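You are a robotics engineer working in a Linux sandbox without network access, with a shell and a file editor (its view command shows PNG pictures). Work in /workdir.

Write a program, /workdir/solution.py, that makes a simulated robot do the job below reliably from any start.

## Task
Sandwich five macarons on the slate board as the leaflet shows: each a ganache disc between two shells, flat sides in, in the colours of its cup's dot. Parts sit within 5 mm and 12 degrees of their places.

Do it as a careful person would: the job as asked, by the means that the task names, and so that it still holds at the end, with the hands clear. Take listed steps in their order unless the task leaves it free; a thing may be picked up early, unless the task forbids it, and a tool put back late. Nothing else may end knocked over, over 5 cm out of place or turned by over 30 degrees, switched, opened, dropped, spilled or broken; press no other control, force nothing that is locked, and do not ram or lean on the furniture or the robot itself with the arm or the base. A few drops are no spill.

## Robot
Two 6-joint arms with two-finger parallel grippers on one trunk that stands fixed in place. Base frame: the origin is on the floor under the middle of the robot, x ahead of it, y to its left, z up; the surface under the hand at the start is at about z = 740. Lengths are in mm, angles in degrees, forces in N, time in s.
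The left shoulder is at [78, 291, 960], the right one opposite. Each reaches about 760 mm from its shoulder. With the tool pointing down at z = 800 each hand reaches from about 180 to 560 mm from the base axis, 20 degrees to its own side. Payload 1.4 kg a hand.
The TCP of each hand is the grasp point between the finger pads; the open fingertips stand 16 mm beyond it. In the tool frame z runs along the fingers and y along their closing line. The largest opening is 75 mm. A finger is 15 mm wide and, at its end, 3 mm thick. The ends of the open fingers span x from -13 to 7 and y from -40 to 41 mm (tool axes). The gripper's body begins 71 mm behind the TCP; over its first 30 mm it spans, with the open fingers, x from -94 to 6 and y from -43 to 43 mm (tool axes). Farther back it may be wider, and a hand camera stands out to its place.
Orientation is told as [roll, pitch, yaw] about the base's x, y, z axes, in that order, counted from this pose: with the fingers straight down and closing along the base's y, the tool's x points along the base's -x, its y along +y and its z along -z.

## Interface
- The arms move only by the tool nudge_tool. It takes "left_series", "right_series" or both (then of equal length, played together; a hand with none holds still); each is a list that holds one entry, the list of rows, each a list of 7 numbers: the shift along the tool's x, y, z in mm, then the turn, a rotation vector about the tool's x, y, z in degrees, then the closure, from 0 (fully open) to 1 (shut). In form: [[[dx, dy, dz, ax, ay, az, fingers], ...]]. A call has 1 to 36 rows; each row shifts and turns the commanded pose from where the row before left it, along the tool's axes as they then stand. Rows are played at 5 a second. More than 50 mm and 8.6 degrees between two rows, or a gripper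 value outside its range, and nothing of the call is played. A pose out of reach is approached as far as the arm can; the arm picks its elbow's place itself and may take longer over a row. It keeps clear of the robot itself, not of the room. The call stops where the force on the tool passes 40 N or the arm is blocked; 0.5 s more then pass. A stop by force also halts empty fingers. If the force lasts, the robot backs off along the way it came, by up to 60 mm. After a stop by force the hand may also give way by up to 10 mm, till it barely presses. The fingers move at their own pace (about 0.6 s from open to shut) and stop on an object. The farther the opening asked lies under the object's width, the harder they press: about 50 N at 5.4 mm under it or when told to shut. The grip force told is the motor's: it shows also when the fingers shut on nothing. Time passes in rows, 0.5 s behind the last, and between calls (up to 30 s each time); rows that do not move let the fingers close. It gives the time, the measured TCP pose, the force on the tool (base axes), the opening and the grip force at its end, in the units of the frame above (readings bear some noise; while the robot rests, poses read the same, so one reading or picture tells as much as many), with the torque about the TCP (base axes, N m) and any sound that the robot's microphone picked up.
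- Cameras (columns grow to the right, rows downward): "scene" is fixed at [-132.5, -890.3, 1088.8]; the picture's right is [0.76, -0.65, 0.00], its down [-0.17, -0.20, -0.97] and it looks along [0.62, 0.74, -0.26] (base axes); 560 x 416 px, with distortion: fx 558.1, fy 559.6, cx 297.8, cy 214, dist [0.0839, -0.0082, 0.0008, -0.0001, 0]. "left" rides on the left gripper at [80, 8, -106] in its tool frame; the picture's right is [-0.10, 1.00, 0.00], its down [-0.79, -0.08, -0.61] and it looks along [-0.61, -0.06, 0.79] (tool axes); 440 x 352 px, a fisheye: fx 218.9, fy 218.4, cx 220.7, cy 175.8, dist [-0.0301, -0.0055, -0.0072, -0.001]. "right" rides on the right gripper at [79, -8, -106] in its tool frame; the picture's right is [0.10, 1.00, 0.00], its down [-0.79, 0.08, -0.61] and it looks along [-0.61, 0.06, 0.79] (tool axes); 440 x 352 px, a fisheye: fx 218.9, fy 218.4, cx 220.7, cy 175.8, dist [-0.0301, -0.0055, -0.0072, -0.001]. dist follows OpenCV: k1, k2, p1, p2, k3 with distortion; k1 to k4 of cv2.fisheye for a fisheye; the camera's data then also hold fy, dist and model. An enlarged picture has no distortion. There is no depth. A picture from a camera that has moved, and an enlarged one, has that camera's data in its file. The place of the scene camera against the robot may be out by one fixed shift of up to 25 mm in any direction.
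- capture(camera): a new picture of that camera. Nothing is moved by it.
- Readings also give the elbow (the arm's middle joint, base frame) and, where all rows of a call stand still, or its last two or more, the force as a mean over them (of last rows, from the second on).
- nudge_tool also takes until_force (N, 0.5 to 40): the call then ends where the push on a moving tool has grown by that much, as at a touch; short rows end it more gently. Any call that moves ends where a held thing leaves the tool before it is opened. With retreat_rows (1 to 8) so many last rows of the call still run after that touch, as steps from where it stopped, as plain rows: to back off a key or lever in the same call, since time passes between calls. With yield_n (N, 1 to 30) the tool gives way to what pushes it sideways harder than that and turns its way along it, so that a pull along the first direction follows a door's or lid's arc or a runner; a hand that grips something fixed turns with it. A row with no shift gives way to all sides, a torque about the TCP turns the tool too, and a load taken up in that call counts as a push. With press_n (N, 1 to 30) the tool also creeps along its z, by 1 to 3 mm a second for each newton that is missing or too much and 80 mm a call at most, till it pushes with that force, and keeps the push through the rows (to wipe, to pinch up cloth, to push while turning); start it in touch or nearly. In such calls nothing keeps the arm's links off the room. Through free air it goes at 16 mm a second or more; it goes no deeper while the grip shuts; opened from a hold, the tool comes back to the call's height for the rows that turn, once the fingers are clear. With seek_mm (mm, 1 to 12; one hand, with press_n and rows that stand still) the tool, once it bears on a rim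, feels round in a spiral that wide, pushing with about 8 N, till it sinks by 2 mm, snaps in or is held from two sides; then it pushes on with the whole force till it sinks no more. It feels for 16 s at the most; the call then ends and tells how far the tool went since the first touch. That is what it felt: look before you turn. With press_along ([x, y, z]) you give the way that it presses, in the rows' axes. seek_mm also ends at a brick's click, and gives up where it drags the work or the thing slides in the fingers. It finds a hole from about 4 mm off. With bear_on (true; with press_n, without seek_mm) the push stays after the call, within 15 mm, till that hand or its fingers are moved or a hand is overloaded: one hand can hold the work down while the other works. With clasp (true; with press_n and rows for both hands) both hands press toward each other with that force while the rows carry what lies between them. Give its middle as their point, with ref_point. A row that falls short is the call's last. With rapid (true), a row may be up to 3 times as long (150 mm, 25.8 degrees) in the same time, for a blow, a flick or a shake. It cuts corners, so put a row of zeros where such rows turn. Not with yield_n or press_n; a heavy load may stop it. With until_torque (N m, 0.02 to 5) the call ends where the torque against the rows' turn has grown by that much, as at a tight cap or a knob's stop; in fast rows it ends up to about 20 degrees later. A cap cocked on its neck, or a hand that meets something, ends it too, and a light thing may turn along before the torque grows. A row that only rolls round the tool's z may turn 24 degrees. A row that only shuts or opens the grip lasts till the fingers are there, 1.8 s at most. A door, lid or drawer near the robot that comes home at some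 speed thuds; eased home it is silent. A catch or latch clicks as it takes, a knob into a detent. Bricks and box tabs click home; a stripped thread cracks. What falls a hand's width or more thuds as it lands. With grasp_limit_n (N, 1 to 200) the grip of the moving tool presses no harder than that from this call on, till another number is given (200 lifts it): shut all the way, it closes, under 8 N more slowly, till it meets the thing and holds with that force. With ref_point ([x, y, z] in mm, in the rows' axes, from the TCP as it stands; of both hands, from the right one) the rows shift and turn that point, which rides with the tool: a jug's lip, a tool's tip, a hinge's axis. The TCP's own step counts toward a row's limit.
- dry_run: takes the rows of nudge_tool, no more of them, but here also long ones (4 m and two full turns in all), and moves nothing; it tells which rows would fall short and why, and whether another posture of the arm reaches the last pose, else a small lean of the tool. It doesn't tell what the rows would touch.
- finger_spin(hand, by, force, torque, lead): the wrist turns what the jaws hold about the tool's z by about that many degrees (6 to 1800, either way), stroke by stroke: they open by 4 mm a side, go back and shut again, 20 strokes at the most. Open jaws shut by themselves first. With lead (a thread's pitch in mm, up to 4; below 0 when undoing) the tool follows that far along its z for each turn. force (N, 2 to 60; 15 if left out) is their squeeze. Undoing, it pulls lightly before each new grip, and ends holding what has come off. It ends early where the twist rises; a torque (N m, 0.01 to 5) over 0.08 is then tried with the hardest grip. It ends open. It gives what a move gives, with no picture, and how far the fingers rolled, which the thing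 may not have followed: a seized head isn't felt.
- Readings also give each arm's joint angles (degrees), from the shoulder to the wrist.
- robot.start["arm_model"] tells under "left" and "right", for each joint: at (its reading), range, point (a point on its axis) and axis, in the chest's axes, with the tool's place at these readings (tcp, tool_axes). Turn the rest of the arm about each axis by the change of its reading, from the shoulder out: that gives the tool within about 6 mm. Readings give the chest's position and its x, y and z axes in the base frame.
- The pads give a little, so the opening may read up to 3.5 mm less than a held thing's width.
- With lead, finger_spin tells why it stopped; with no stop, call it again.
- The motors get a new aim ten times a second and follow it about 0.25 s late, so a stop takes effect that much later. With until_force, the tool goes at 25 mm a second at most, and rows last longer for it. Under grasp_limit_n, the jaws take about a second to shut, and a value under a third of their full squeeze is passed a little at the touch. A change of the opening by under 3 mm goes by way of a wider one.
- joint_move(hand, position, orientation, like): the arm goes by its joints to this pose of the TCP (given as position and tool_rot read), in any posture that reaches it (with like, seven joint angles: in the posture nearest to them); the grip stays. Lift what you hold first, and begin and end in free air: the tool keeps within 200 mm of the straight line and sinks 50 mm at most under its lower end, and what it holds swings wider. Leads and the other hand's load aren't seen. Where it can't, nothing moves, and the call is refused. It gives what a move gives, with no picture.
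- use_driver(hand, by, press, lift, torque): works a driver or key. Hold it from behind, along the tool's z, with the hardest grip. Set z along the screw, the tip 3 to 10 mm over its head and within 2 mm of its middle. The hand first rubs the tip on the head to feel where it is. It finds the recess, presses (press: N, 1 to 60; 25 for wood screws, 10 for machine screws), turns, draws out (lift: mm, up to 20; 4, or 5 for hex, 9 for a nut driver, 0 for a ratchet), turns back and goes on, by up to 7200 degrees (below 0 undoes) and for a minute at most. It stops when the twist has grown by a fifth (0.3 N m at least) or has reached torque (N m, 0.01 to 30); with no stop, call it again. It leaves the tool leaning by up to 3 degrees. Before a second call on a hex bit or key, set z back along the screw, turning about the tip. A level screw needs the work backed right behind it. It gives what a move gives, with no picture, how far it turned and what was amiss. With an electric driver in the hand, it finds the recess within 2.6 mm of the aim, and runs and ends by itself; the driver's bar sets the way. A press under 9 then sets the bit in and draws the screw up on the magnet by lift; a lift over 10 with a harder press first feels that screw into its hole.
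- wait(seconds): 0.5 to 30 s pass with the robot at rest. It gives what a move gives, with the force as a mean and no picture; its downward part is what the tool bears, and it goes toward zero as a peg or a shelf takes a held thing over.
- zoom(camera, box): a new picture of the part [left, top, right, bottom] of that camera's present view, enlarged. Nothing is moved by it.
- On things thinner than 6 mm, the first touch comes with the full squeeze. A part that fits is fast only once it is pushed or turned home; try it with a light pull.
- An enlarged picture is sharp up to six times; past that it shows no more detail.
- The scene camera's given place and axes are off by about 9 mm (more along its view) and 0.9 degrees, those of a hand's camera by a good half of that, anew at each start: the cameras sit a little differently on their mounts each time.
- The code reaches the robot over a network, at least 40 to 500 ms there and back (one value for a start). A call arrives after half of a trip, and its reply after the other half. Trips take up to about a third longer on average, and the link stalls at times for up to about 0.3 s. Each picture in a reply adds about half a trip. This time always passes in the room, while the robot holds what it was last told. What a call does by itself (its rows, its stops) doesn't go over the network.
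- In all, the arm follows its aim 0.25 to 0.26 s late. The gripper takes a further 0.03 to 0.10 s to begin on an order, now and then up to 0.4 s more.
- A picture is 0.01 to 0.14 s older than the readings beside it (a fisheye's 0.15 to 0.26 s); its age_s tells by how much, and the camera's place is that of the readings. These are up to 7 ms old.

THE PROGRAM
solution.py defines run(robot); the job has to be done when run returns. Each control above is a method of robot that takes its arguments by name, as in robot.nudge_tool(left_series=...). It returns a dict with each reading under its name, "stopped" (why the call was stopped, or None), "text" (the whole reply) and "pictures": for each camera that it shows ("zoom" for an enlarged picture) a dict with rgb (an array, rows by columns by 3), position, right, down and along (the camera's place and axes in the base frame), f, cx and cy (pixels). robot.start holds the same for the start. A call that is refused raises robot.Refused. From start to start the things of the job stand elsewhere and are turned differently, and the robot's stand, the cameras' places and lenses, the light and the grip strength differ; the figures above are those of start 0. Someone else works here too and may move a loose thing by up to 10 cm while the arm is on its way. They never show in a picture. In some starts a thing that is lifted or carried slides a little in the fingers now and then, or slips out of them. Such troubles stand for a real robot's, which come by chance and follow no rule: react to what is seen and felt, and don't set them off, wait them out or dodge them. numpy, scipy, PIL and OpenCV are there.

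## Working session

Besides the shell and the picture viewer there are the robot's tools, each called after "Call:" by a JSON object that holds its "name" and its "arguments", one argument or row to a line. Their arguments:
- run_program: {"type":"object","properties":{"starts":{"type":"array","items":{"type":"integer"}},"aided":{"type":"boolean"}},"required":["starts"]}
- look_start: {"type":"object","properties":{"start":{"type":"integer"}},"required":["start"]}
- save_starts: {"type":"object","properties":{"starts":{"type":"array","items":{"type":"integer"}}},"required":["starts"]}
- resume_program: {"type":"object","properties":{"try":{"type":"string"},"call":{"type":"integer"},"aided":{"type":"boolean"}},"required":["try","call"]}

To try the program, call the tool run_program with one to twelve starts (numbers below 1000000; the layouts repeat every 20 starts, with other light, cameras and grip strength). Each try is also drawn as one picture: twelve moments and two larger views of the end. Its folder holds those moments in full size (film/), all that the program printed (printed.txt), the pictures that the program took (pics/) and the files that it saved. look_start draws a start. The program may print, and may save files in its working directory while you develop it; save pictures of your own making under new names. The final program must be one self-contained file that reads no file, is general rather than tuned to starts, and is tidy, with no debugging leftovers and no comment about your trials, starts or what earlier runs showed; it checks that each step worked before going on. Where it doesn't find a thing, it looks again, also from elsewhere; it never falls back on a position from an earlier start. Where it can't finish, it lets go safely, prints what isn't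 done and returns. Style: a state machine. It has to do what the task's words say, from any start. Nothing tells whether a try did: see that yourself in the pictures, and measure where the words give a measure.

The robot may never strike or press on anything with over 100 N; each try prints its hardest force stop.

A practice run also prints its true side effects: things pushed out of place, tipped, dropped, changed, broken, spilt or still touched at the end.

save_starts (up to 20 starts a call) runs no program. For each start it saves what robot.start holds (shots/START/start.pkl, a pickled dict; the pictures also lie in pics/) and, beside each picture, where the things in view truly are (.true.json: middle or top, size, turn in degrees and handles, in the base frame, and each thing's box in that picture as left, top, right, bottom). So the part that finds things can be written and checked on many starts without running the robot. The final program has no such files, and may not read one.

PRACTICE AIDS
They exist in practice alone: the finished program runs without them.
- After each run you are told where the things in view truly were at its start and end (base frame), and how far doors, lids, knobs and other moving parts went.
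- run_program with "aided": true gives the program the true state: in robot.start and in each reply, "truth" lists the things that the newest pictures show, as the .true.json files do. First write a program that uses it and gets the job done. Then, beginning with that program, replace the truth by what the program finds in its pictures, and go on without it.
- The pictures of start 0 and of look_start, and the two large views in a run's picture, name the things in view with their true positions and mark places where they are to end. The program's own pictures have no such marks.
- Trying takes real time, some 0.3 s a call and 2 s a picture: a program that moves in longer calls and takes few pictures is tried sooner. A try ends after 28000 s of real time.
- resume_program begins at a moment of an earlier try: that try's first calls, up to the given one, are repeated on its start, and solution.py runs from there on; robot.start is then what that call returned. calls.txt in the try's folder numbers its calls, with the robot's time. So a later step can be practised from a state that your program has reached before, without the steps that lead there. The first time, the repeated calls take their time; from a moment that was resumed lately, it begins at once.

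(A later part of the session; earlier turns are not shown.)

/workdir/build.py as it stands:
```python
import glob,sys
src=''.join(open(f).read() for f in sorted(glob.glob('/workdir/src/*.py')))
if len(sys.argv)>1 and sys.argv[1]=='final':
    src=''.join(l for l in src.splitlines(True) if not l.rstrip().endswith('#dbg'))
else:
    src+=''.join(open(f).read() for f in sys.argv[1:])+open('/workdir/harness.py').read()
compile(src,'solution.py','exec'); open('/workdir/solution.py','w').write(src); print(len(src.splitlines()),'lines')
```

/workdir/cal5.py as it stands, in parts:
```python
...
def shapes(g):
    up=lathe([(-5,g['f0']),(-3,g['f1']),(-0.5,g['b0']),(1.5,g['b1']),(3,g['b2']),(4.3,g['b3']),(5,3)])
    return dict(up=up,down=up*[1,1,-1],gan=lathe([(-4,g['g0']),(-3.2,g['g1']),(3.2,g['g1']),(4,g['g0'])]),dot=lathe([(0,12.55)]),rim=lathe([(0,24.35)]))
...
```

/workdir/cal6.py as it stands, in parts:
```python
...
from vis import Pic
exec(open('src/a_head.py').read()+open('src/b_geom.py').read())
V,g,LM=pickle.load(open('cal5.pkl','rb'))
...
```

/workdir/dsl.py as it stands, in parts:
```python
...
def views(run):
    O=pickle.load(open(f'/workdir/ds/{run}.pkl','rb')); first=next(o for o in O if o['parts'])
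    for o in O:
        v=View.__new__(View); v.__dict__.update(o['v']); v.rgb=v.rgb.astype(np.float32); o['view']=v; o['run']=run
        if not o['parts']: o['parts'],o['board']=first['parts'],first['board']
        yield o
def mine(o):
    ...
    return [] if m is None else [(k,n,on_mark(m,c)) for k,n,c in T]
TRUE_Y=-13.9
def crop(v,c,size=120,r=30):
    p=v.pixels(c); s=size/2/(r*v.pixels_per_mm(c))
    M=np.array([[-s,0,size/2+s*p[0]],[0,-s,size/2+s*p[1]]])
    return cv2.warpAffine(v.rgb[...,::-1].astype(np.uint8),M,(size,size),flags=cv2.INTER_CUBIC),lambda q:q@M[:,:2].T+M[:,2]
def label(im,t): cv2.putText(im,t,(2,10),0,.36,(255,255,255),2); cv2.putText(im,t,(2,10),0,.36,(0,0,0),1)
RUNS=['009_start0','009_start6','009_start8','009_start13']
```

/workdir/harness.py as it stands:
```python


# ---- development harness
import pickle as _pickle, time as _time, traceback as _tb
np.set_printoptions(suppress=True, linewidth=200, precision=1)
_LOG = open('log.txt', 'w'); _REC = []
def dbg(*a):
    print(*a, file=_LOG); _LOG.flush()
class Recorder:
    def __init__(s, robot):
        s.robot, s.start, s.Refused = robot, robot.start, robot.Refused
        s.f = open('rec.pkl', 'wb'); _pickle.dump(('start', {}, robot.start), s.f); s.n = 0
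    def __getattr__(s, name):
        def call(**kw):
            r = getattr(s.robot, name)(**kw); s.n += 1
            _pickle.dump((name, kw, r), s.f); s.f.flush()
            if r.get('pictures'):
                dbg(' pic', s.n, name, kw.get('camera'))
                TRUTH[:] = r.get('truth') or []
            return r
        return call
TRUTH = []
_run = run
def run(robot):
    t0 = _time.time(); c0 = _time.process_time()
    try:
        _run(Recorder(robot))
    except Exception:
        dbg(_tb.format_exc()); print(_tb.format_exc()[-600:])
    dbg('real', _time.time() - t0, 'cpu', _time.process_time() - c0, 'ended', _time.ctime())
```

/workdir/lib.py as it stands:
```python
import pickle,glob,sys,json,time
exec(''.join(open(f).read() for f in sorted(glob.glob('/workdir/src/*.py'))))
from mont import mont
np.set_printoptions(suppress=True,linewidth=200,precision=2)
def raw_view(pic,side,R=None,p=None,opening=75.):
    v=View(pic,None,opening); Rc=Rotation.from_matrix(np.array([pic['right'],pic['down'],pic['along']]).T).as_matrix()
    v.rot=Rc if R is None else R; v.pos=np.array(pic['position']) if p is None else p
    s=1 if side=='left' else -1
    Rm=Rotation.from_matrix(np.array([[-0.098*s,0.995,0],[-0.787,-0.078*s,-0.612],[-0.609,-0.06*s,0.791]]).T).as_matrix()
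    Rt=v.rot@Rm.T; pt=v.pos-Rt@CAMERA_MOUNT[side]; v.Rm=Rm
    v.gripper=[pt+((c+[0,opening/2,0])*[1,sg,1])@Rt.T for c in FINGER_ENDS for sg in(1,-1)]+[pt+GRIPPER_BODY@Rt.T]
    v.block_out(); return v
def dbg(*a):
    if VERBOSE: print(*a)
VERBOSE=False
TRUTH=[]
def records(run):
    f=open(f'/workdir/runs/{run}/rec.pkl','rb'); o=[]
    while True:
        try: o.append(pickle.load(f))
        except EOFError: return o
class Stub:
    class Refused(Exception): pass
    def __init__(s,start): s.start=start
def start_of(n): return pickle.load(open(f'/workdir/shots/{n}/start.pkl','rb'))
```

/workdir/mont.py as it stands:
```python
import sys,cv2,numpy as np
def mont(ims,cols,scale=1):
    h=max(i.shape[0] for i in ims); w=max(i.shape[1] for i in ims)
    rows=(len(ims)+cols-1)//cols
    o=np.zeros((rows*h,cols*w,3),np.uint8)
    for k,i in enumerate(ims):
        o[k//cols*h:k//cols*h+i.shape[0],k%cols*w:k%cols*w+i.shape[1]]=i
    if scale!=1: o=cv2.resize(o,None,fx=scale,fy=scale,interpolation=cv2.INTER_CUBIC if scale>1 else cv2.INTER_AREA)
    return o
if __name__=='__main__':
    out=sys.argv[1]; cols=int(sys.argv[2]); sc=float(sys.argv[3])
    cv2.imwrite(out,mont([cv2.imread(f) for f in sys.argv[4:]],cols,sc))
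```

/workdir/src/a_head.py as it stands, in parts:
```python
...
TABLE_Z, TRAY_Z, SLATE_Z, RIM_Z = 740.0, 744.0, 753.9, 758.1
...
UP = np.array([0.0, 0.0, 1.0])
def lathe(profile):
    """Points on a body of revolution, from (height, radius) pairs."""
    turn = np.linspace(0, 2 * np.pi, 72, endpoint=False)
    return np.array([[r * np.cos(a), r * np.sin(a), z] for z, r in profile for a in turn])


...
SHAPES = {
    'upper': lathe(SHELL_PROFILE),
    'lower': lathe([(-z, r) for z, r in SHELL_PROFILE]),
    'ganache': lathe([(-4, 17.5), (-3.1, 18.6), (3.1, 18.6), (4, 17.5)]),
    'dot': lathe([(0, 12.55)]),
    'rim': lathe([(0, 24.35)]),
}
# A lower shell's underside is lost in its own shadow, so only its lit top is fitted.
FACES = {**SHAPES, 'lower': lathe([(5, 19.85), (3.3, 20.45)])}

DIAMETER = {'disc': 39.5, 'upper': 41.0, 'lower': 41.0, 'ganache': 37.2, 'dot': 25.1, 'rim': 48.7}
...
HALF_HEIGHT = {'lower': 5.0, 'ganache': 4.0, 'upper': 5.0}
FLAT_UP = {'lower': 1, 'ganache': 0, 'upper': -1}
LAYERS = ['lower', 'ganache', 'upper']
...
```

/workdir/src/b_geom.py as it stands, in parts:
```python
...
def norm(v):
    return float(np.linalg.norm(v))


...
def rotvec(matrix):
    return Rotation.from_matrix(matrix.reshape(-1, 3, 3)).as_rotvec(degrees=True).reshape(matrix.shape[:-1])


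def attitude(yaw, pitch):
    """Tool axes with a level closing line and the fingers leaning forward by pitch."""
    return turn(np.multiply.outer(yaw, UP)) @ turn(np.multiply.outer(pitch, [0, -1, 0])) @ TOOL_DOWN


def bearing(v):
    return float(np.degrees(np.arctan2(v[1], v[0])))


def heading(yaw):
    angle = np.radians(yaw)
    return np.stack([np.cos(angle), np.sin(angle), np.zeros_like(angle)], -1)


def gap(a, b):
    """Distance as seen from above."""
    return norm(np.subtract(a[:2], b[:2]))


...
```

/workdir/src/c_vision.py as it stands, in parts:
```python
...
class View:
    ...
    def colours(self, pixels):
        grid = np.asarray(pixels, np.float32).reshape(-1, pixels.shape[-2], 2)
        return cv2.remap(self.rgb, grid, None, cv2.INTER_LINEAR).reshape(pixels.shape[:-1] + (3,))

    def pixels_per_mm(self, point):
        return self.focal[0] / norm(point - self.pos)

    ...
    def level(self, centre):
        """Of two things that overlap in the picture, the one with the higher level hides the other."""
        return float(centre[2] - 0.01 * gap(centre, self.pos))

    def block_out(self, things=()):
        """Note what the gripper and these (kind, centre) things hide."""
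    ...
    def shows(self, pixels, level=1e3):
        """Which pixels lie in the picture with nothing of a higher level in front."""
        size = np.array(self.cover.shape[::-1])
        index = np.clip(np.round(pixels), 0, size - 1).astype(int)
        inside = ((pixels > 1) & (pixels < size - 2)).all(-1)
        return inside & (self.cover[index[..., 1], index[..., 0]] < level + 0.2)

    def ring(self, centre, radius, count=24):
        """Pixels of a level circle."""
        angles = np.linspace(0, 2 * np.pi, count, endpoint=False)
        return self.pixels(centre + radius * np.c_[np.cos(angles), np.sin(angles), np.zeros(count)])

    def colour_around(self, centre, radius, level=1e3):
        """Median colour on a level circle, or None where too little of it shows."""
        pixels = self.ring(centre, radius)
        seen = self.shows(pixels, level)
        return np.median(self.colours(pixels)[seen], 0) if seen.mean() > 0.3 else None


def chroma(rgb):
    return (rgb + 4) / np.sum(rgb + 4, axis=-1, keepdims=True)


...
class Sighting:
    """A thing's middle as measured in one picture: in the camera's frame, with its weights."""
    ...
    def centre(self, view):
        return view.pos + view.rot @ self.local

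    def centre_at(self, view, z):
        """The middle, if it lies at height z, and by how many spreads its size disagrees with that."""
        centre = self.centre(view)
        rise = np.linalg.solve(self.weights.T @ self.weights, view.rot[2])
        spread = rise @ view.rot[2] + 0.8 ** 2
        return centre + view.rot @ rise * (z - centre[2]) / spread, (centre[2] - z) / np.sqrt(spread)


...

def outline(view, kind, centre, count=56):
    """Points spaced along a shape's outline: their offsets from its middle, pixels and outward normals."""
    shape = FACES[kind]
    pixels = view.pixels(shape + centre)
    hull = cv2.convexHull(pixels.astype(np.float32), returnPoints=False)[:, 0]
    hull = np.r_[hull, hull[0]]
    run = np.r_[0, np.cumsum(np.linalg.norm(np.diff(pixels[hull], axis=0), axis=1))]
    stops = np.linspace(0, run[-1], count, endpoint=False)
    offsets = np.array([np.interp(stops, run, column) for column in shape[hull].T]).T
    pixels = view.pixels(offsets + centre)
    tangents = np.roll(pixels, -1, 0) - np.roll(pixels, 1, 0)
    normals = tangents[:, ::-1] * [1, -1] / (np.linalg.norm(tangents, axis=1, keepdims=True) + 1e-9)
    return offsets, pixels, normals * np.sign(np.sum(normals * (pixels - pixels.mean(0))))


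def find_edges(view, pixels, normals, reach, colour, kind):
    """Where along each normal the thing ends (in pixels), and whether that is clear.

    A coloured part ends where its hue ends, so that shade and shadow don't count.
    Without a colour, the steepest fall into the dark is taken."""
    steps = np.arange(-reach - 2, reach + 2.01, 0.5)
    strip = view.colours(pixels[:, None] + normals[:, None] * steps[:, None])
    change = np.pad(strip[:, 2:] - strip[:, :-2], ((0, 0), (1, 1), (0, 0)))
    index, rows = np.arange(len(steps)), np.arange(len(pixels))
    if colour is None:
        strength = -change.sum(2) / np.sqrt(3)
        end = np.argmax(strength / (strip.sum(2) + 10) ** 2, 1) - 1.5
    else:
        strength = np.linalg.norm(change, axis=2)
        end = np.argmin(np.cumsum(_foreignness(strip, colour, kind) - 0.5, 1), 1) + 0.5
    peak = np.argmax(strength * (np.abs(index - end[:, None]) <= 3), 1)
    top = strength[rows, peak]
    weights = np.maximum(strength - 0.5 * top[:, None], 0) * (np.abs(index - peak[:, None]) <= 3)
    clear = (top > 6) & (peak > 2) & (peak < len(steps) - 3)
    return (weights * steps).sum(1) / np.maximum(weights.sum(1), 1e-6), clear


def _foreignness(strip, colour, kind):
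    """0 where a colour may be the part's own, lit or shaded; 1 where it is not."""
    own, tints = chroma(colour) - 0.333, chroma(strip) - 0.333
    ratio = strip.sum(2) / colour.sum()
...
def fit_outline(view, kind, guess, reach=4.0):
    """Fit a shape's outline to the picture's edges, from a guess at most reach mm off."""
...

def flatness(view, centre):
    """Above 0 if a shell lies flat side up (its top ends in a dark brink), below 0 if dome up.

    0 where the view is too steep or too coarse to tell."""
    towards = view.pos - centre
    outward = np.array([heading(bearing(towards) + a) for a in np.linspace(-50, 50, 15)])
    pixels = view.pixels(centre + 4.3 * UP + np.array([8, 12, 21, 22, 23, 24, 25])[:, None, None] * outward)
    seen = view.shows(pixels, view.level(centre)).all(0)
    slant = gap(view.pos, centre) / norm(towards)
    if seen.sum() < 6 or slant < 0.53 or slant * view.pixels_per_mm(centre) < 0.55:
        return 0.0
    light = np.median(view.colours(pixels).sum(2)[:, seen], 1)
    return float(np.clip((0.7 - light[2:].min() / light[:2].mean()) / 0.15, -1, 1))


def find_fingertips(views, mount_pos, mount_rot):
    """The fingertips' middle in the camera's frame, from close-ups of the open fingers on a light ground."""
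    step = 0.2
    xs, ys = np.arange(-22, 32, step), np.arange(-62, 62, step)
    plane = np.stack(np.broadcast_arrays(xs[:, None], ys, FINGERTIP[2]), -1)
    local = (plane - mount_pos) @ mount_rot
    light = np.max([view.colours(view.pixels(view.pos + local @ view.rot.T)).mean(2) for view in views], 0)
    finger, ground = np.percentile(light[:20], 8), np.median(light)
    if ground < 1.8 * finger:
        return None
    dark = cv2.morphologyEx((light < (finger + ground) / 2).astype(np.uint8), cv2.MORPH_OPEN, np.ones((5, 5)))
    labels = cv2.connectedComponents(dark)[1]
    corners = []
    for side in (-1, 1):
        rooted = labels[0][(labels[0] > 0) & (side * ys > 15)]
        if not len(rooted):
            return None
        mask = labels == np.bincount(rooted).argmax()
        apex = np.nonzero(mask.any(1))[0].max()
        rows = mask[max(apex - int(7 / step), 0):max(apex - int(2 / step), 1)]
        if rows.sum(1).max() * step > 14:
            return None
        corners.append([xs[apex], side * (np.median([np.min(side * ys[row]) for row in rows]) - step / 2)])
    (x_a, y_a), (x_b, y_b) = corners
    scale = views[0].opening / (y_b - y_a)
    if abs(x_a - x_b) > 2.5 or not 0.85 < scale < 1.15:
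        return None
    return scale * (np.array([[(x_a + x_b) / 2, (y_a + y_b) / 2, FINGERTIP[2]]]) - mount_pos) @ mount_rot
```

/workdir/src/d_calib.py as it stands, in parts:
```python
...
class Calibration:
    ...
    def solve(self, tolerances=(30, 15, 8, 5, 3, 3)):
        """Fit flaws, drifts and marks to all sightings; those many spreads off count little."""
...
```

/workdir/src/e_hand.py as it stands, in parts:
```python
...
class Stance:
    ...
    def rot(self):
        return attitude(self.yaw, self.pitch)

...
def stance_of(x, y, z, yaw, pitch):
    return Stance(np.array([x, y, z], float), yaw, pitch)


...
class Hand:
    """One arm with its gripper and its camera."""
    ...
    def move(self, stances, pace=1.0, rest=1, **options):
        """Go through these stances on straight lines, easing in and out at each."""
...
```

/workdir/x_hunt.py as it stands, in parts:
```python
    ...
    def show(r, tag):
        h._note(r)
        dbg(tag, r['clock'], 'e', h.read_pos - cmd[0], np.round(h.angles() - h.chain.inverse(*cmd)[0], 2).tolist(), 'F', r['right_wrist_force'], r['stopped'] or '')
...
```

```bash
cd /workdir && sed -i 's/TRUE_Y=-13.9/TRUE_Y=-13.5/' dsl.py && cat > t18.py <<'E'
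from dsl import *
import lib
def cases(runs):
    C=[]
    for run in runs:
        for o in views(run):
            v=o['view']; T=mine(o); v.block_out([(k,c) for k,n,c in T if k in LAYERS])
            for k,n,c in T:
                if v.pixels_per_mm(c)<.9 or v.shows(v.ring(c+UP*HALF_HEIGHT.get(k,0),DIAMETER[k]/2),v.level(c)).mean()<.45 or o['n']<12: continue
                tip=o['pose'][0]
                where='held' if o['grip'] is not None and norm(c-tip)<14 else 'over' if norm(c-tip)<22 else 'stack' if c[2]>757 and k in LAYERS else 'far' if v.pixels_per_mm(c)<1.4 else 'near'
                C.append((o,v,k,n,c,where))
    return C
def evaluate(C,kinds,show=None,by_name=False):
    rng=np.random.default_rng(0); R={}; ims=[]
    for o,v,k,n,c,where in C:
        g=c+np.r_[rng.normal(0,1.5,2),0]
        if k not in kinds: continue
        s=lib.fit_outline(v,k,g,5); ok=s is not None and s.share>.3 and s.agreement>.7
        sight=(c-v.pos)/norm(c-v.pos); row=[np.nan]*4
        if ok:
            e=s.centre(v)-c; cc=s.centre_at(v,c[2])[0]; f=heading(bearing(sight)); row=[100*e@sight/norm(c-v.pos),(cc-c)@f,(cc-c)@np.cross(UP,f),s.agreement]
        R.setdefault((k,n if by_name or n=='vanilla' else '',where),[]).append(row)
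        if show and show(k,n,where,ok,row):
            im,tr=crop(v,c,128,28)
            if s is not None:
                for p in tr(outline(v,k,s.centre(v))[1]): cv2.circle(im,tuple(np.round(p).astype(int)),0,(0,0,255),-1)
            label(im,'%s:%d %s'%(o['run'][9:],o['n'],'-' if s is None else '%.2f %.1f'%(s.agreement,row[0]))); ims.append(im)
    for key in sorted(R):
        A=np.array(R[key]); G=A[~np.isnan(A[:,0])]
        if len(G): print(str(key).ljust(34),'%3d/%3d size%% %5.1f±%.1f fwd %5.1f±%.1f side %5.1f±%.1f agr %.2f'%(len(G),len(A),np.median(G[:,0]),G[:,0].std(),np.median(G[:,1]),G[:,1].std(),np.median(G[:,2]),G[:,2].std(),G[:,3].mean()))
        else: print(key,0,len(A))
    if ims: cv2.imwrite('v/a.png',mont(ims[::max(1,len(ims)//60)][:70],10))
if __name__=='__main__':
    C=cases(RUNS); evaluate(C,['lower','upper','ganache','rim','dot'],lambda k,n,w,ok,r:k=='ganache' and(not ok or n=='vanilla' and w in('over','near')) )
E
time python3 t18.py
```

```text
('dot', '', 'far')                  61/ 62 size%  -0.6±1.0 fwd   0.3±0.9 side   0.2±1.2 agr 0.96
('dot', '', 'near')                155/159 size%   0.0±0.9 fwd   0.1±1.0 side   0.2±1.0 agr 1.00
('ganache', '', 'far')              29/ 29 size%   0.5±1.6 fwd   0.0±2.6 side   0.5±2.3 agr 0.96
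('ganache', '', 'held')             20/ 20 size%   0.3±0.8 fwd  -0.1±1.3 side   0.4±2.0 agr 0.98
('ganache', '', 'near')             29/ 29 size%  -0.2±1.2 fwd   0.2±0.9 side  -0.2±1.1 agr 0.94
('ganache', '', 'over')              3/  3 size%  -0.0±0.2 fwd   0.4±0.5 side  -0.2±0.9 agr 0.91
('ganache', '', 'stack')             1/  1 size%  -0.6±0.0 fwd   2.1±0.0 side  -1.4±0.0 agr 0.93
('ganache', 'vanilla', 'far')        3/  4 size%   7.3±1.1 fwd   2.3±0.9 side  -0.4±1.1 agr 0.89
('ganache', 'vanilla', 'near')       7/  9 size%  -1.6±2.5 fwd  -0.4±0.8 side   0.3±1.3 agr 0.83
('ganache', 'vanilla', 'over') 0 1
('lower', '', 'far')               120/124 size%   0.6±1.2 fwd   0.1±1.5 side  -0.1±1.5 agr 0.95
('lower', '', 'held')               29/ 44 size%  -5.1±1.2 fwd  -3.0±1.2 side   0.2±1.1 agr 0.85
('lower', '', 'near')              116/116 size%   0.1±1.4 fwd   0.0±1.4 side  -0.0±1.2 agr 0.92
('lower', '', 'over')               15/ 27 size%  -1.4±1.5 fwd  -1.0±1.2 side   0.1±1.1 agr 0.83
('lower', '', 'stack')              89/ 96 size%  -1.1±2.2 fwd   0.4±1.3 side  -0.1±1.4 agr 0.88
('rim', '', 'far')                  78/ 87 size%  -0.8±1.3 fwd  -0.3±1.6 side   0.1±1.2 agr 0.96
('rim', '', 'held')                 26/ 29 size%   1.8±0.6 fwd  -2.7±0.6 side   0.2±0.7 agr 0.85
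('rim', '', 'near')                103/134 size%  -0.2±1.4 fwd  -0.6±1.3 side   0.1±1.1 agr 0.89
('rim', '', 'over')                  2/  2 size%   1.5±0.7 fwd  -0.3±1.8 side  -0.2±0.8 agr 0.80
('upper', '', 'far')               134/135 size%  -0.1±1.2 fwd  -0.0±1.6 side  -0.2±1.6 agr 1.00
('upper', '', 'held')                8/  9 size%   1.3±2.0 fwd   0.8±1.4 side  -0.2±1.0 agr 0.82
('upper', '', 'near')              158/160 size%  -0.1±1.1 fwd  -0.3±1.3 side  -0.2±1.2 agr 0.98
('upper', '', 'over')               10/ 10 size%  -0.5±0.7 fwd  -0.7±1.3 side   0.4±1.1 agr 0.99
('upper', '', 'stack')               7/ 10 size%   1.0±4.5 fwd   2.8±3.9 side  -0.1±1.5 agr 0.83
real	0m7.476s
user	0m6.605s
sys	0m1.064s
```

View /workdir/v/a.png

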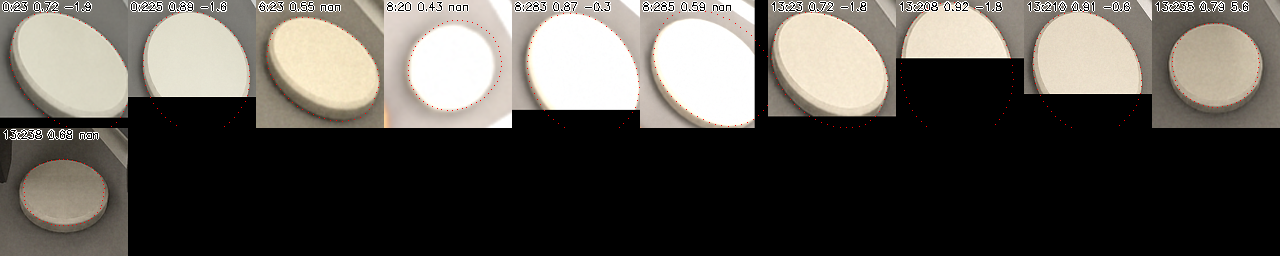

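```bash
cd /workdir && python3 - <<'E'
import re
s=open('src/c_vision.py').read()
a=s.index('def outline('); b=s.index('def flatness(')
new='''def outline(view, kind, centre, count=56):
    """Points spaced round a shape's top face: their offsets from its middle, pixels and outward normals."""
    shape = FACES[kind]
    pixels = view.pixels(shape + centre)
    hull = cv2.convexHull(pixels.astype(np.float32), returnPoints=False)[:, 0]
    hull = np.r_[hull, hull[0]]
    run = np.r_[0, np.cumsum(np.linalg.norm(np.diff(pixels[hull], axis=0), axis=1))]
    stops = np.linspace(0, run[-1], count, endpoint=False)
    offsets = np.array([np.interp(stops, run, column) for column in shape[hull].T]).T
    pixels = view.pixels(offsets + centre)
    tangents = np.roll(pixels, -1, 0) - np.roll(pixels, 1, 0)
    normals = tangents[:, ::-1] * [1, -1] / (np.linalg.norm(tangents, axis=1, keepdims=True) + 1e-9)
    return offsets, pixels, normals * np.sign(np.sum(normals * (pixels - pixels.mean(0))))


def find_edges(view, pixels, normals, reach, colour, kind):
    """Where along each normal the thing ends (in pixels), and whether that is clear.

    A coloured part ends where its hue ends, so that shade and shadow don't count.
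    Without a colour, the steepest fall into the dark is taken."""
    steps = np.arange(-reach - 2, reach + 2.01, 0.5)
    strip = view.colours(pixels[:, None] + normals[:, None] * steps[:, None])
    change = np.pad(strip[:, 2:] - strip[:, :-2], ((0, 0), (1, 1), (0, 0)))
    index, rows = np.arange(len(steps)), np.arange(len(pixels))
    if colour is None:
        strength = -change.sum(2) / np.sqrt(3)
        end = np.argmax(strength / (strip.sum(2) + 10) ** 2, 1) - 1.5
    else:
        strength = np.linalg.norm(change, axis=2)
        end = np.argmin(np.cumsum(_foreignness(strip, colour, kind) - 0.5, 1), 1) + 0.5
    peak = np.argmax(strength * (np.abs(index - end[:, None]) <= 3), 1)
    top = strength[rows, peak]
    weights = np.maximum(strength - 0.5 * top[:, None], 0) * (np.abs(index - peak[:, None]) <= 3)
    clear = (top > 4) & (peak > 2) & (peak < len(steps) - 3)
    return (weights * steps).sum(1) / np.maximum(weights.sum(1), 1e-6), clear


def _foreignness(strip, colour, kind):
    """0 where a colour may be the part's own, lit or shaded; 1 where it is not.  Strips run outward."""
    own, tints = chroma(colour) - 0.333, chroma(strip) - 0.333
    light = strip.sum(2)
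    ratio = light / np.clip(light[:, :4].mean(1, keepdims=True), 0.75 * colour.sum(), 1.6 * colour.sum())
    if kind == 'ganache' and norm(own) < 0.055 and colour.min() > 0.6 * colour.max():
        darkest = 0.8 if colour.min() < 245 else 0.95
        return np.clip(np.maximum(np.linalg.norm(tints - own, axis=2) / 0.07, 0.5 + (darkest - ratio) / 0.3), 0, 1)
    darkest = 0.68 if kind == 'lower' else 0.0
    along = tints @ own / norm(own)
    across = np.linalg.norm(tints - along[..., None] * own / norm(own), axis=2)
    paler = (1 - along / norm(own)) / 0.75
    other_hue = across / (0.035 + 0.45 * np.maximum(along, 0))
    return np.clip(np.max([paler, other_hue, (ratio - 1.15) / 0.5, 0.5 + (darkest - ratio) / 0.4], 0), 0, 1)


def fit_outline(view, kind, guess, reach=4.0):
    """Fit a shape's outline to the picture's edges, from a guess at most reach mm off.

    On the near side an edge may be the top's brink or the bottom of the flank, whichever it is closer to."""
    centre, level = np.array(guess, float), view.level(guess)
    scale = view.pixels_per_mm(centre)
    if (centre - view.pos) @ view.rot[:, 2] < 40 or scale * DIAMETER[kind] < 11:
        return None
    colour = None
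    if kind in LAYERS:
        colour = view.colour_around(centre + UP * HALF_HEIGHT[kind] * 0.8, 11, level)
        if colour is None:
            return None
    tolerance = 0.35 + (0.3 if kind in LAYERS else 0.1) * scale
    for span, leeway in ((reach, 0.1), (reach / 2, 0.5), (1.2, 8)):
        offsets, pixels, normals = outline(view, kind, centre)
        flank = np.subtract(*[(view.pixels(shapes[kind] + centre) @ normals.T).max(0) for shapes in (SHAPES, FACES)])
        shifts, clear = find_edges(view, pixels + normals * flank[:, None] / 2, normals,
                                   max(2.5, span * scale) + flank.max() / 2, colour, kind)
        shifts += flank / 2
        seen = np.all([view.shows(pixels + normals * step[:, None], level)
                       for step in (0 * flank - 2, flank / 2, flank + 2)], 0)
        use = seen & clear
        if use.sum() < 12:
            return None
        jac = np.array([((view.pixels(offsets + centre + axis) - pixels) * normals).sum(1) for axis in np.eye(3)]).T
        jac, shifts, flank, step = jac[use], shifts[use], flank[use], np.zeros(3)
        for width in tolerance * np.array([8, 4, 3, 2, 1.5, 1, 1, 1]):
            edges = shifts - flank * (shifts - jac @ step > flank / 2)
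            weights = 1 / (1 + ((edges - jac @ step) / width) ** 2) ** 2 / (1 + (flank / width / 2) ** 2 * (width > tolerance))
            normal = jac.T @ (jac * weights[:, None])
            step = np.linalg.solve(normal + np.diag(width / np.array([8, 8, leeway])) ** 2, jac.T @ (weights * edges))
        centre = centre + step
    fitted = np.sum(np.abs(edges - jac @ step) < 2 * tolerance)
    distance = norm(centre - view.pos)
    sight = (centre - view.pos) / distance
    size_error = (0.12 + 0.25 / scale) / (DIAMETER[kind] / 2)
    spread = (np.linalg.inv(normal / (1.5 * tolerance) ** 2 + np.eye(3) / 50 ** 2)
              + np.eye(3) * (0.1 + 0.2 / scale) ** 2 + np.outer(sight, sight) * (size_error * distance) ** 2)
    weights = np.linalg.cholesky(np.linalg.inv(spread)).T @ view.rot
    return Sighting((centre - view.pos) @ view.rot, weights, fitted / len(pixels), fitted / seen.sum(), colour)


'''
open('src/c_vision.py','w').write(s[:a]+new+s[b:])
s=open('src/a_head.py').read()
s=s.replace('''# A lower shell's underside is lost in its own shadow, so only its lit top is fitted.
FACES = {**SHAPES, 'lower': lathe([(5, 19.85), (3.3, 20.45)])}''','''# The lit tops; the flanks under them may be lost in shadow.
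FACES = {**SHAPES, 'lower': lathe([(5, 19.85), (3.3, 20.45)]), 'ganache': lathe([(4, 17.5), (3.1, 18.6)])}''')
open('src/a_head.py','w').write(s)
E
cat > t19.py <<'E'
from t18 import *
C=cases(RUNS); evaluate(C,['lower','upper','ganache','rim','dot'],lambda k,n,w,ok,r:k=='ganache' and(not ok or n=='vanilla' and w in('over','near')) or k=='lower' and w in('held','over') and (not ok or abs(r[0])>2))
E
python3 t19.py
```

```text
('dot', '', 'far')                  62/ 62 size%  -0.6±0.9 fwd   0.3±0.9 side   0.2±1.2 agr 0.96
('dot', '', 'near')                155/159 size%   0.0±0.8 fwd   0.1±1.0 side   0.2±1.0 agr 1.00
('ganache', '', 'far')              29/ 29 size%   0.0±1.3 fwd   0.0±2.7 side   0.6±2.5 agr 0.96
('ganache', '', 'held')             19/ 20 size%   1.2±0.9 fwd   0.1±1.3 side   0.4±2.0 agr 0.96
('ganache', '', 'near')             29/ 29 size%  -0.1±1.2 fwd   0.3±1.0 side  -0.1±1.1 agr 0.96
('ganache', '', 'over')              3/  3 size%  -0.1±0.2 fwd   0.4±0.4 side  -0.2±0.9 agr 0.90
('ganache', '', 'stack')             1/  1 size%  -0.4±0.0 fwd   2.1±0.0 side  -1.3±0.0 agr 0.93
('ganache', 'vanilla', 'far')        4/  4 size%  -1.7±0.4 fwd  -0.6±0.7 side  -0.6±1.3 agr 1.00
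('ganache', 'vanilla', 'near')       9/  9 size%  -2.1±1.3 fwd  -0.9±0.8 side  -0.1±1.1 agr 0.94
('ganache', 'vanilla', 'over')       1/  1 size%  -2.2±0.0 fwd  -1.6±0.0 side   0.3±0.0 agr 0.93
('lower', '', 'far')               120/124 size%   0.7±0.8 fwd   0.0±1.6 side  -0.1±1.5 agr 0.96
('lower', '', 'held')               43/ 44 size%   0.9±1.2 fwd  -0.1±1.1 side   0.4±1.1 agr 0.92
('lower', '', 'near')              116/116 size%   0.6±0.8 fwd   0.1±1.3 side   0.0±1.1 agr 0.95
('lower', '', 'over')               25/ 27 size%   0.4±0.7 fwd  -0.4±1.0 side   0.2±0.9 agr 0.95
('lower', '', 'stack')              87/ 96 size%  -0.2±1.5 fwd   0.7±1.3 side  -0.2±1.5 agr 0.92
('rim', '', 'far')                  80/ 87 size%  -0.9±1.1 fwd  -0.3±1.6 side   0.1±1.2 agr 0.96
('rim', '', 'held')                 27/ 29 size%   1.4±0.6 fwd  -2.8±0.6 side   0.2±0.7 agr 0.84
('rim', '', 'near')                114/134 size%  -0.0±0.9 fwd  -0.4±1.3 side   0.1±1.0 agr 0.90
('rim', '', 'over')                  1/  2 size%   1.8±0.0 fwd  -1.1±0.0 side  -1.0±0.0 agr 0.77
('upper', '', 'far')               134/135 size%  -0.1±1.0 fwd  -0.0±1.6 side  -0.2±1.6 agr 0.99
('upper', '', 'held')                9/  9 size%   1.2±1.3 fwd   1.1±1.4 side  -0.5±1.0 agr 0.95
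('upper', '', 'near')              158/160 size%  -0.1±1.0 fwd  -0.3±1.3 side  -0.2±1.2 agr 0.98
('upper', '', 'over')               10/ 10 size%  -0.6±0.7 fwd  -0.7±1.3 side   0.4±1.1 agr 0.99
('upper', '', 'stack')               6/ 10 size%   1.2±3.0 fwd   3.2±3.6 side  -0.1±1.7 agr 0.85
```

View /workdir/v/a.png

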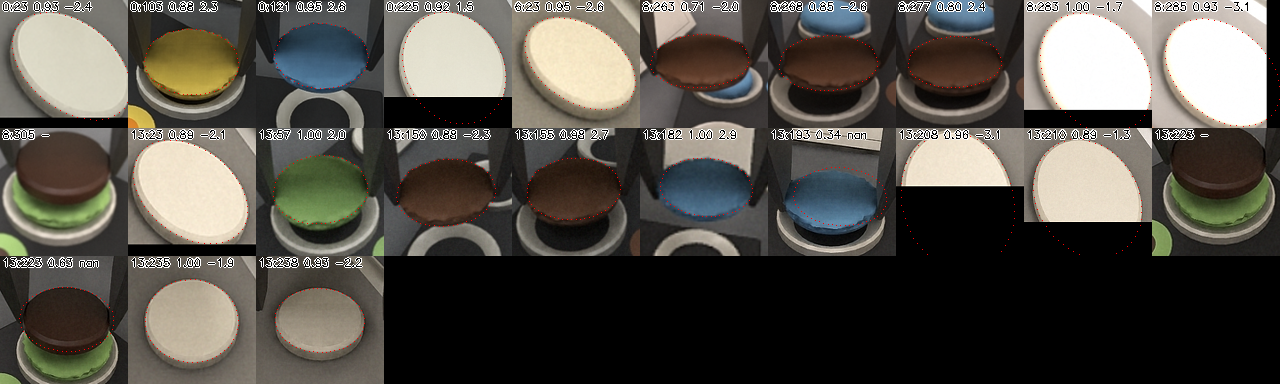

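```bash
cd /workdir && cat > t20.py <<'E'
from t18 import *
C=cases(RUNS)
for top,r,rb in((0,24.35,24.35),(0.5,24.0,24.0),(0.,24.0,24.0),(0.5,24.2,24.2),(-0.5,24.2,24.2)):
    FACES['rim']=lathe([(top,r)]); SHAPES['rim']=lathe([(top,r),(-4.2,rb)]); print(top,r,rb); evaluate(C,['rim'],lambda k,n,w,ok,r:w in('held',) or not ok)
E
python3 t20.py
```

```text
0 24.35 24.35
('rim', '', 'far')                  82/ 87 size%  -0.6±1.0 fwd   0.0±1.1 side   0.1±1.2 agr 0.99
('rim', '', 'held')                 29/ 29 size%   0.3±0.6 fwd   0.0±0.6 side   0.2±0.8 agr 0.99
('rim', '', 'near')                127/134 size%  -0.2±0.7 fwd   0.1±1.1 side   0.1±1.1 agr 0.98
('rim', '', 'over')                  2/  2 size%   0.2±0.7 fwd   1.0±0.6 side  -0.2±0.8 agr 1.00
0.5 24.0 24.0
('rim', '', 'far')                  80/ 87 size%  -1.3±0.9 fwd  -0.3±1.1 side   0.1±1.2 agr 0.97
('rim', '', 'held')                 27/ 29 size%  -0.7±0.6 fwd  -0.6±0.7 side   0.1±0.8 agr 0.99
('rim', '', 'near')                125/134 size%  -1.1±0.8 fwd  -0.5±1.4 side   0.1±1.2 agr 0.97
('rim', '', 'over')                  1/  2 size%  -1.2±0.0 fwd  -0.0±0.0 side   0.7±0.0 agr 1.00
0.0 24.0 24.0
('rim', '', 'far')                  82/ 87 size%  -1.6±1.1 fwd   0.0±1.1 side   0.2±1.2 agr 0.98
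('rim', '', 'held')                 27/ 29 size%  -1.1±0.7 fwd  -0.6±0.7 side   0.1±0.8 agr 1.00
('rim', '', 'near')                125/134 size%  -1.5±0.7 fwd  -0.3±1.2 side   0.1±1.2 agr 0.98
('rim', '', 'over')                  1/  2 size%  -1.8±0.0 fwd  -0.1±0.0 side   0.6±0.0 agr 1.00
0.5 24.2 24.2
('rim', '', 'far')                  81/ 87 size%  -0.6±0.9 fwd  -0.2±1.1 side   0.1±1.2 agr 0.97
('rim', '', 'held')                 28/ 29 size%   0.0±0.6 fwd  -0.2±0.7 side   0.1±0.8 agr 0.99
('rim', '', 'near')                125/134 size%  -0.3±0.8 fwd  -0.2±1.3 side   0.1±1.2 agr 0.97
('rim', '', 'over')                  1/  2 size%  -0.5±0.0 fwd   0.3±0.0 side   0.6±0.0 agr 1.00
-0.5 24.2 24.2
('rim', '', 'far')                  81/ 87 size%  -1.2±1.1 fwd   0.5±1.2 side   0.1±1.3 agr 0.99
('rim', '', 'held')                 29/ 29 size%  -0.5±0.7 fwd  -0.3±0.6 side   0.2±0.8 agr 1.00
('rim', '', 'near')                126/134 size%  -1.1±0.8 fwd   0.1±1.2 side   0.1±1.1 agr 0.97
('rim', '', 'over')                  2/  2 size%  -0.6±0.8 fwd   0.7±0.6 side  -0.2±0.8 agr 1.00
```

View /workdir/v/a.png

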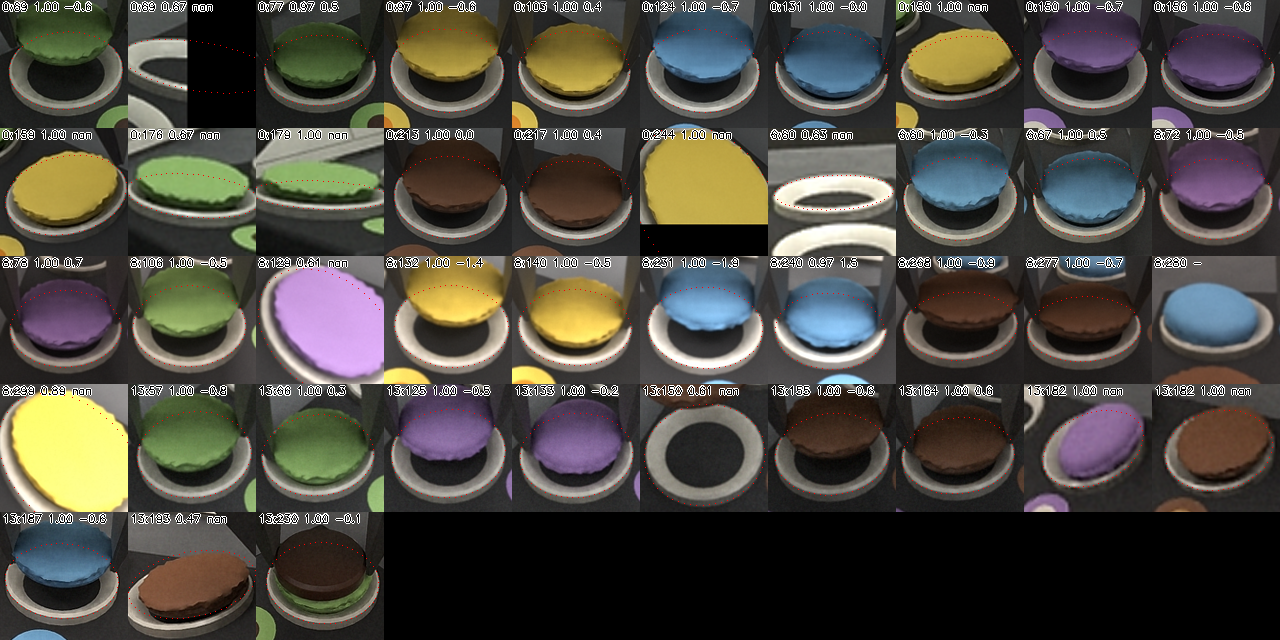

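```bash
cd /workdir && python3 - <<'E'
s=open('src/a_head.py').read()
s=s.replace("""    'rim': lathe([(0, 24.35)]),""","""    'rim': lathe([(0, 24.35), (SLATE_Z - RIM_Z, 24.35)]),""")
s=s.replace("""FACES = {**SHAPES, 'lower': lathe([(5, 19.85), (3.3, 20.45)]), 'ganache': lathe([(4, 17.5), (3.1, 18.6)])}""","""FACES = {**SHAPES, 'lower': lathe([(5, 19.85), (3.3, 20.45)]), 'ganache': lathe([(4, 17.5), (3.1, 18.7)]),
         'rim': lathe([(0, 24.35)])}""").replace("(-3.1, 18.6), (3.1, 18.6)","(-3.1, 18.7), (3.1, 18.7)")
open('src/a_head.py','w').write(s)
E
cat > t21.py <<'E'
from t18 import *
C=[c for c in cases(RUNS) if c[2] in('lower','upper') and c[5] in('near','far','over')]
def spectrum(v,c,colour,half=70):
    a=bearing(c-v.pos)+np.linspace(-half,half,141); out=heading(a)
    pts=c+4.5*UP+20*out; px=v.pixels(pts); nr=v.pixels(pts+out)-px; sc=np.linalg.norm(nr,axis=1); nr/=sc[:,None]
    sh,clear=find_edges(v,px,nr,2.5*v.pixels_per_mm(c),colour,'upper'); ok=clear&v.shows(px+2*nr,v.level(c))
    if ok.mean()<.7: return None
    t=np.radians(a[ok]-a.mean()); r=(sh/sc)[ok]; r=r-np.polyval(np.polyfit(t,r,4),t); r=np.clip(r,-1,1)
    return np.array([2*abs(np.mean(r*np.exp(1j*k*t))) for k in range(6,60)]),r.std()
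R={'lower':[],'upper':[]}
for o,v,k,n,c,w in C:
    s=fit_outline(v,'lower',c,5)
    if s is None or s.share<.45: continue
    cc=s.centre_at(v,749)[0]; sp=spectrum(v,cc,s.colour)
    if sp is not None: R[k].append((v.pixels_per_mm(c),np.degrees(np.arctan2(v.pos[2]-c[2],gap(v.pos,c))),v.fisheye is None,sp[1],*sp[0]))
L,U=np.array(R['lower']),np.array(R['upper'])
print(np.round(L[L[:,0]>1.5,4:].mean(0)*100).astype(int)); print(np.round(U[U[:,0]>1.5,4:].mean(0)*100).astype(int))
pickle.dump((L,U),open('sp.pkl','wb'))
k=L[L[:,0]>1.5,4:].mean(0).argmax()+4; print(k+2)
for z in(1,0):
  for lo,hi in((.9,1.1),(1.1,1.4),(1.4,1.8),(1.8,9)):
    for e0,e1 in((0,33),(33,90)):
        f=lambda A:A[(A[:,0]>lo)&(A[:,0]<=hi)&(A[:,1]>e0)&(A[:,1]<=e1)&(A[:,2]==z)]
        a,b=f(L),f(U)
        if len(a)>2 and len(b)>2: print(z,lo,e0,len(a),np.percentile(a[:,k],[0,10,50]),len(b),np.percentile(b[:,k],[50,90,100]),'rms',np.percentile(a[:,3],[0,10,50]),np.percentile(b[:,3],[50,90,100]))
E
python3 t21.py
```

```text
[ 6  7 10 12 14 15 15 12  8  7  6  5  5  5  6  7  6  6  7 10 11  9  7 10 11  8  6  7  8  7  5  5  6  5  4  3  2  2  2  2  2  2  2  2  2  1  1  1  2  1  1  1  1  1]
[3 3 3 2 2 2 2 2 2 2 2 2 2 2 2 2 2 2 2 2 1 1 1 1 1 1 1 1 1 1 1 1 1 1 1 1 1 1 1 1 1 1 1 1 1 1 1 1 1 1 1 1 1 1]
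12
1 0.9 0 26 [0.03 0.1  0.18] 21 [0.04 0.12 0.23] rms [0.21 0.26 0.41] [0.15 0.38 0.49]
1 1.1 0 14 [0.02 0.04 0.14] 10 [0.08 0.14 0.44] rms [0.21 0.27 0.43] [0.22 0.37 0.75]
1 1.1 33 20 [0.07 0.1  0.15] 7 [0.04 0.05 0.06] rms [0.18 0.21 0.3 ] [0.1  0.12 0.13]
1 1.4 0 4 [0.17 0.17 0.18] 4 [0.03 0.06 0.07] rms [0.29 0.3  0.32] [0.11 0.12 0.13]
1 1.4 33 43 [0.05 0.1  0.13] 14 [0.02 0.03 0.04] rms [0.18 0.19 0.23] [0.07 0.09 0.09]
1 1.8 33 58 [0.04 0.11 0.15] 17 [0.01 0.03 0.04] rms [0.18 0.19 0.23] [0.05 0.07 0.07]
0 0.9 33 40 [0.03 0.08 0.12] 31 [0.04 0.08 0.18] rms [0.12 0.14 0.21] [0.12 0.15 0.2 ]
0 1.1 33 4 [0.11 0.13 0.18] 18 [0.04 0.06 0.1 ] rms [0.18 0.18 0.2 ] [0.09 0.11 0.12]
```

```bash
cd /workdir && python3 - <<'E'
s=open('src/c_vision.py').read()
a=s.index('def flatness('); b=s.index('def find_fingertips(')
new='''def flatness(view, centre, colour):
    """Up to 1 for a shell that lies flat side up, down to -1 for one dome up; 0 where the view doesn't tell.

    The flat side's brink is ruffled, so the far edge is rough; a dome hides that brink and looks smooth."""
    scale, steepness = view.pixels_per_mm(centre), (view.pos - centre)[2] / norm(view.pos - centre)
    angles = np.linspace(-70, 70, 141)
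    outward = heading(bearing(centre - view.pos) + angles)
    brink = centre + 4.5 * UP + 20 * outward
    pixels = view.pixels(brink)
    normals = view.pixels(brink + outward) - pixels
    stretch = np.linalg.norm(normals, axis=1)
    normals /= stretch[:, None]
    shifts, clear = find_edges(view, pixels, normals, 2.5 * scale, colour, 'upper')
    clear &= view.shows(pixels + 2 * normals, view.level(centre))
    if clear.mean() < 0.7 or not 0.45 < steepness < 0.95:
        return 0.0
    radii = (shifts / stretch)[clear]
    ruffle = radii - np.polyval(np.polyfit(angles[clear], radii, 4), angles[clear])
    ruffle = np.convolve(ruffle, np.ones(5) / 5, 'valid')
    roughness = np.percentile(np.abs(ruffle), 70) + 1e-3
    grain = 0.02 + 0.06 / (scale * steepness)
    ruffled = np.hypot(grain, 0.2)
    verdict = np.log(roughness ** 2 / (grain * ruffled)) / np.log(ruffled / grain)
    return float(np.clip(verdict, -1, 1) * np.clip(scale - 0.7, 0, 1))


'''
open('src/c_vision.py','w').write(s[:a]+new+s[b:])
E
cat > t21.py <<'E'
from t18 import *
C=[c for c in cases(RUNS) if c[2] in('lower','upper') and c[5] in('near','far','over','held','stack')]
R={'lower':[],'upper':[]}; S={}
for o,v,k,n,c,w in C:
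  for model in('lower','upper'):
    s=fit_outline(v,model,c,5)
    if s is None or s.share<.45 or s.agreement<.7: continue
    f=flatness(v,s.centre_at(v,c[2])[0],s.colour)
    if f: R[k].append((v.pixels_per_mm(c),np.degrees(np.arctan2(v.pos[2]-c[2],gap(v.pos,c))),v.fisheye is None,f,w in('held','stack')))
    if o['n']<41 and model=='lower': S.setdefault((o['run'],n),{'lower':[],'upper':[]})[k].append(round(f,1))
    if f*FLAT_UP[k]<-.25: print(o['run'],o['n'],k,n,w,model,np.array(R[k][-1]))
L,U=np.array(R['lower']),np.array(R['upper'])
for z,st in((1,0),(0,0),(1,1)):
  for lo,hi in((.9,1.1),(1.1,1.4),(1.4,1.8),(1.8,9)):
    for e0,e1 in((0,36),(36,90)):
        f=lambda A:A[(A[:,0]>lo)&(A[:,0]<=hi)&(A[:,1]>e0)&(A[:,1]<=e1)&(A[:,2]==z)&(A[:,4]==st)]
        a,b=f(L),f(U)
        if len(a)>1 and len(b)>1: print(z,st,lo,e0,len(a),np.percentile(a[:,3],[0,10,50]),len(b),np.percentile(b[:,3],[50,90,100]))
for k in S: print(k,S[k])
E
python3 t21.py
```

```text
009_start13 125 upper purple held lower [ 2.48 43.45  1.    1.    1.  ]
009_start13 182 upper purple stack lower [ 0.96 36.02  0.    0.27  1.  ]
1 0 0.9 0 15 [-0.08  0.02  0.28] 14 [-0.34 -0.18 -0.11]
1 0 1.1 0 19 [-0.    0.31  0.47] 10 [-0.55 -0.43 -0.12]
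1 0 1.1 36 9 [0.07 0.4  0.52] 2 [-0.56 -0.5  -0.49]
1 0 1.4 0 5 [1. 1. 1.] 2 [-0.94 -0.89 -0.88]
1 0 1.4 36 56 [0.12 0.39 0.75] 32 [-0.83 -0.68 -0.62]
1 0 1.8 36 102 [0.08 0.62 1.  ] 49 [-1.   -0.83 -0.53]
0 0 0.9 36 69 [-0.2  -0.03  0.21] 60 [-0.23  0.    0.18]
0 0 1.1 36 7 [0.05 0.14 0.32] 22 [-0.43 -0.23 -0.22]
1 1 1.8 36 82 [-0.09  0.77  1.  ] 10 [-0.36  0.17  1.  ]
('009_start0', 'green') {'lower': [0.3, 0.7, 0.4], 'upper': [-0.2, -0.2, 0.2, 0.0, -0.3]}
('009_start0', 'purple') {'lower': [0.4, 0.1, 0.7, 0.6], 'upper': [-0.3, -0.4, -0.3, -0.5]}
('009_start0', 'brown') {'lower': [0.2, 0.5, 0.2], 'upper': [0.0]}
('009_start0', 'blue') {'lower': [0.5, 0.3, 0.0, 0.2, 0.8], 'upper': [0.0, 0.0, 0.0]}
('009_start0', 'yellow') {'lower': [-0.0, 0.3], 'upper': [0.0]}
('009_start6', 'yellow') {'lower': [0.6, -0.1, 0.2, 0.8, -0.0], 'upper': [0.0, -0.5, 0.0]}
('009_start6', 'purple') {'lower': [0.3, 0.7, 0.3], 'upper': [-0.1, 0.1, 0.0]}
('009_start6', 'blue') {'lower': [0.4, 0.0, 0.2, 0.1, 0.5], 'upper': [-0.3, -0.4, -0.4, 0.0, -0.5]}
('009_start6', 'green') {'lower': [0.4], 'upper': [0.0]}
('009_start6', 'brown') {'lower': [0.0], 'upper': [0.0]}
('009_start8', 'green') {'lower': [0.0, 0.0, 0.3, 0.9, 0.4], 'upper': [-0.4, -0.3, -0.9, 0.0]}
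('009_start8', 'purple') {'lower': [0.4, 0.0, 0.5, 0.7, 0.6], 'upper': [-0.5, -0.4, -0.5]}
('009_start8', 'brown') {'lower': [0.0, 0.6, 0.3], 'upper': [0.0, -0.6]}
('009_start8', 'blue') {'lower': [0.5, 0.1, -0.1, 0.8], 'upper': [0.0, -0.7]}
('009_start8', 'yellow') {'lower': [0.3, 0.2], 'upper': [-0.2, 0.0, -0.2]}
('009_start13', 'green') {'lower': [0.3, -0.0, 0.4, 1.0, 0.5], 'upper': [-0.6, -0.2]}
('009_start13', 'purple') {'lower': [0.4, 0.1, 0.0], 'upper': [0.0, -0.8]}
('009_start13', 'brown') {'lower': [0.0, 0.2, 0.3, 0.1, 0.8, 0.0], 'upper': [-0.4, -0.2, 0.0, -0.3]}
('009_start13', 'yellow') {'lower': [0.0], 'upper': [-0.3]}
('009_start13', 'blue') {'lower': [0.5, 0.3, 0.2], 'upper': [-0.1, 0.0, -0.2]}
```

```bash
cd /workdir && sed -i 's/ruffled = np.hypot(grain, 0.2)/ruffled = np.hypot(grain, 0.17)/' src/c_vision.py && cat > x_dry.py <<'E'

def run(robot):
    out = []
    for side, sg in (('left', 1), ('right', -1)):
        h = Hand(robot, side)
        h.move([stance_of(340, sg * 280, 900, 0, 10)])
        for y, z, yaw, pitch in itertools.product((60, 160, 230, 300, 400, 480) if sg > 0 else (60, 230, 480), (765, 820, 900) if sg > 0 else (765,), (-70, -35, 0, 35, 70), (-10, 5, 20)):
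            R = attitude(sg * float(yaw), float(pitch)); P = np.array([320., sg * y, z])
            rows = [np.r_[h.read_rot.T @ (P - h.read_pos), rotvec(h.read_rot.T @ R), 0]] + [np.r_[R.T @ [-5, 0, 0], 0, 0, 0, 0]] * 30
            r = robot.dry_run(**{side + '_series': [[list(map(float, row)) for row in rows]]})
            out.append((side, P, sg * yaw, pitch, r['text']))
        h.move([h.park])
    _pickle.dump(out, open('dry.pkl', 'wb'))
E
python3 build.py x_dry.py
```

```text
1557 lines
```

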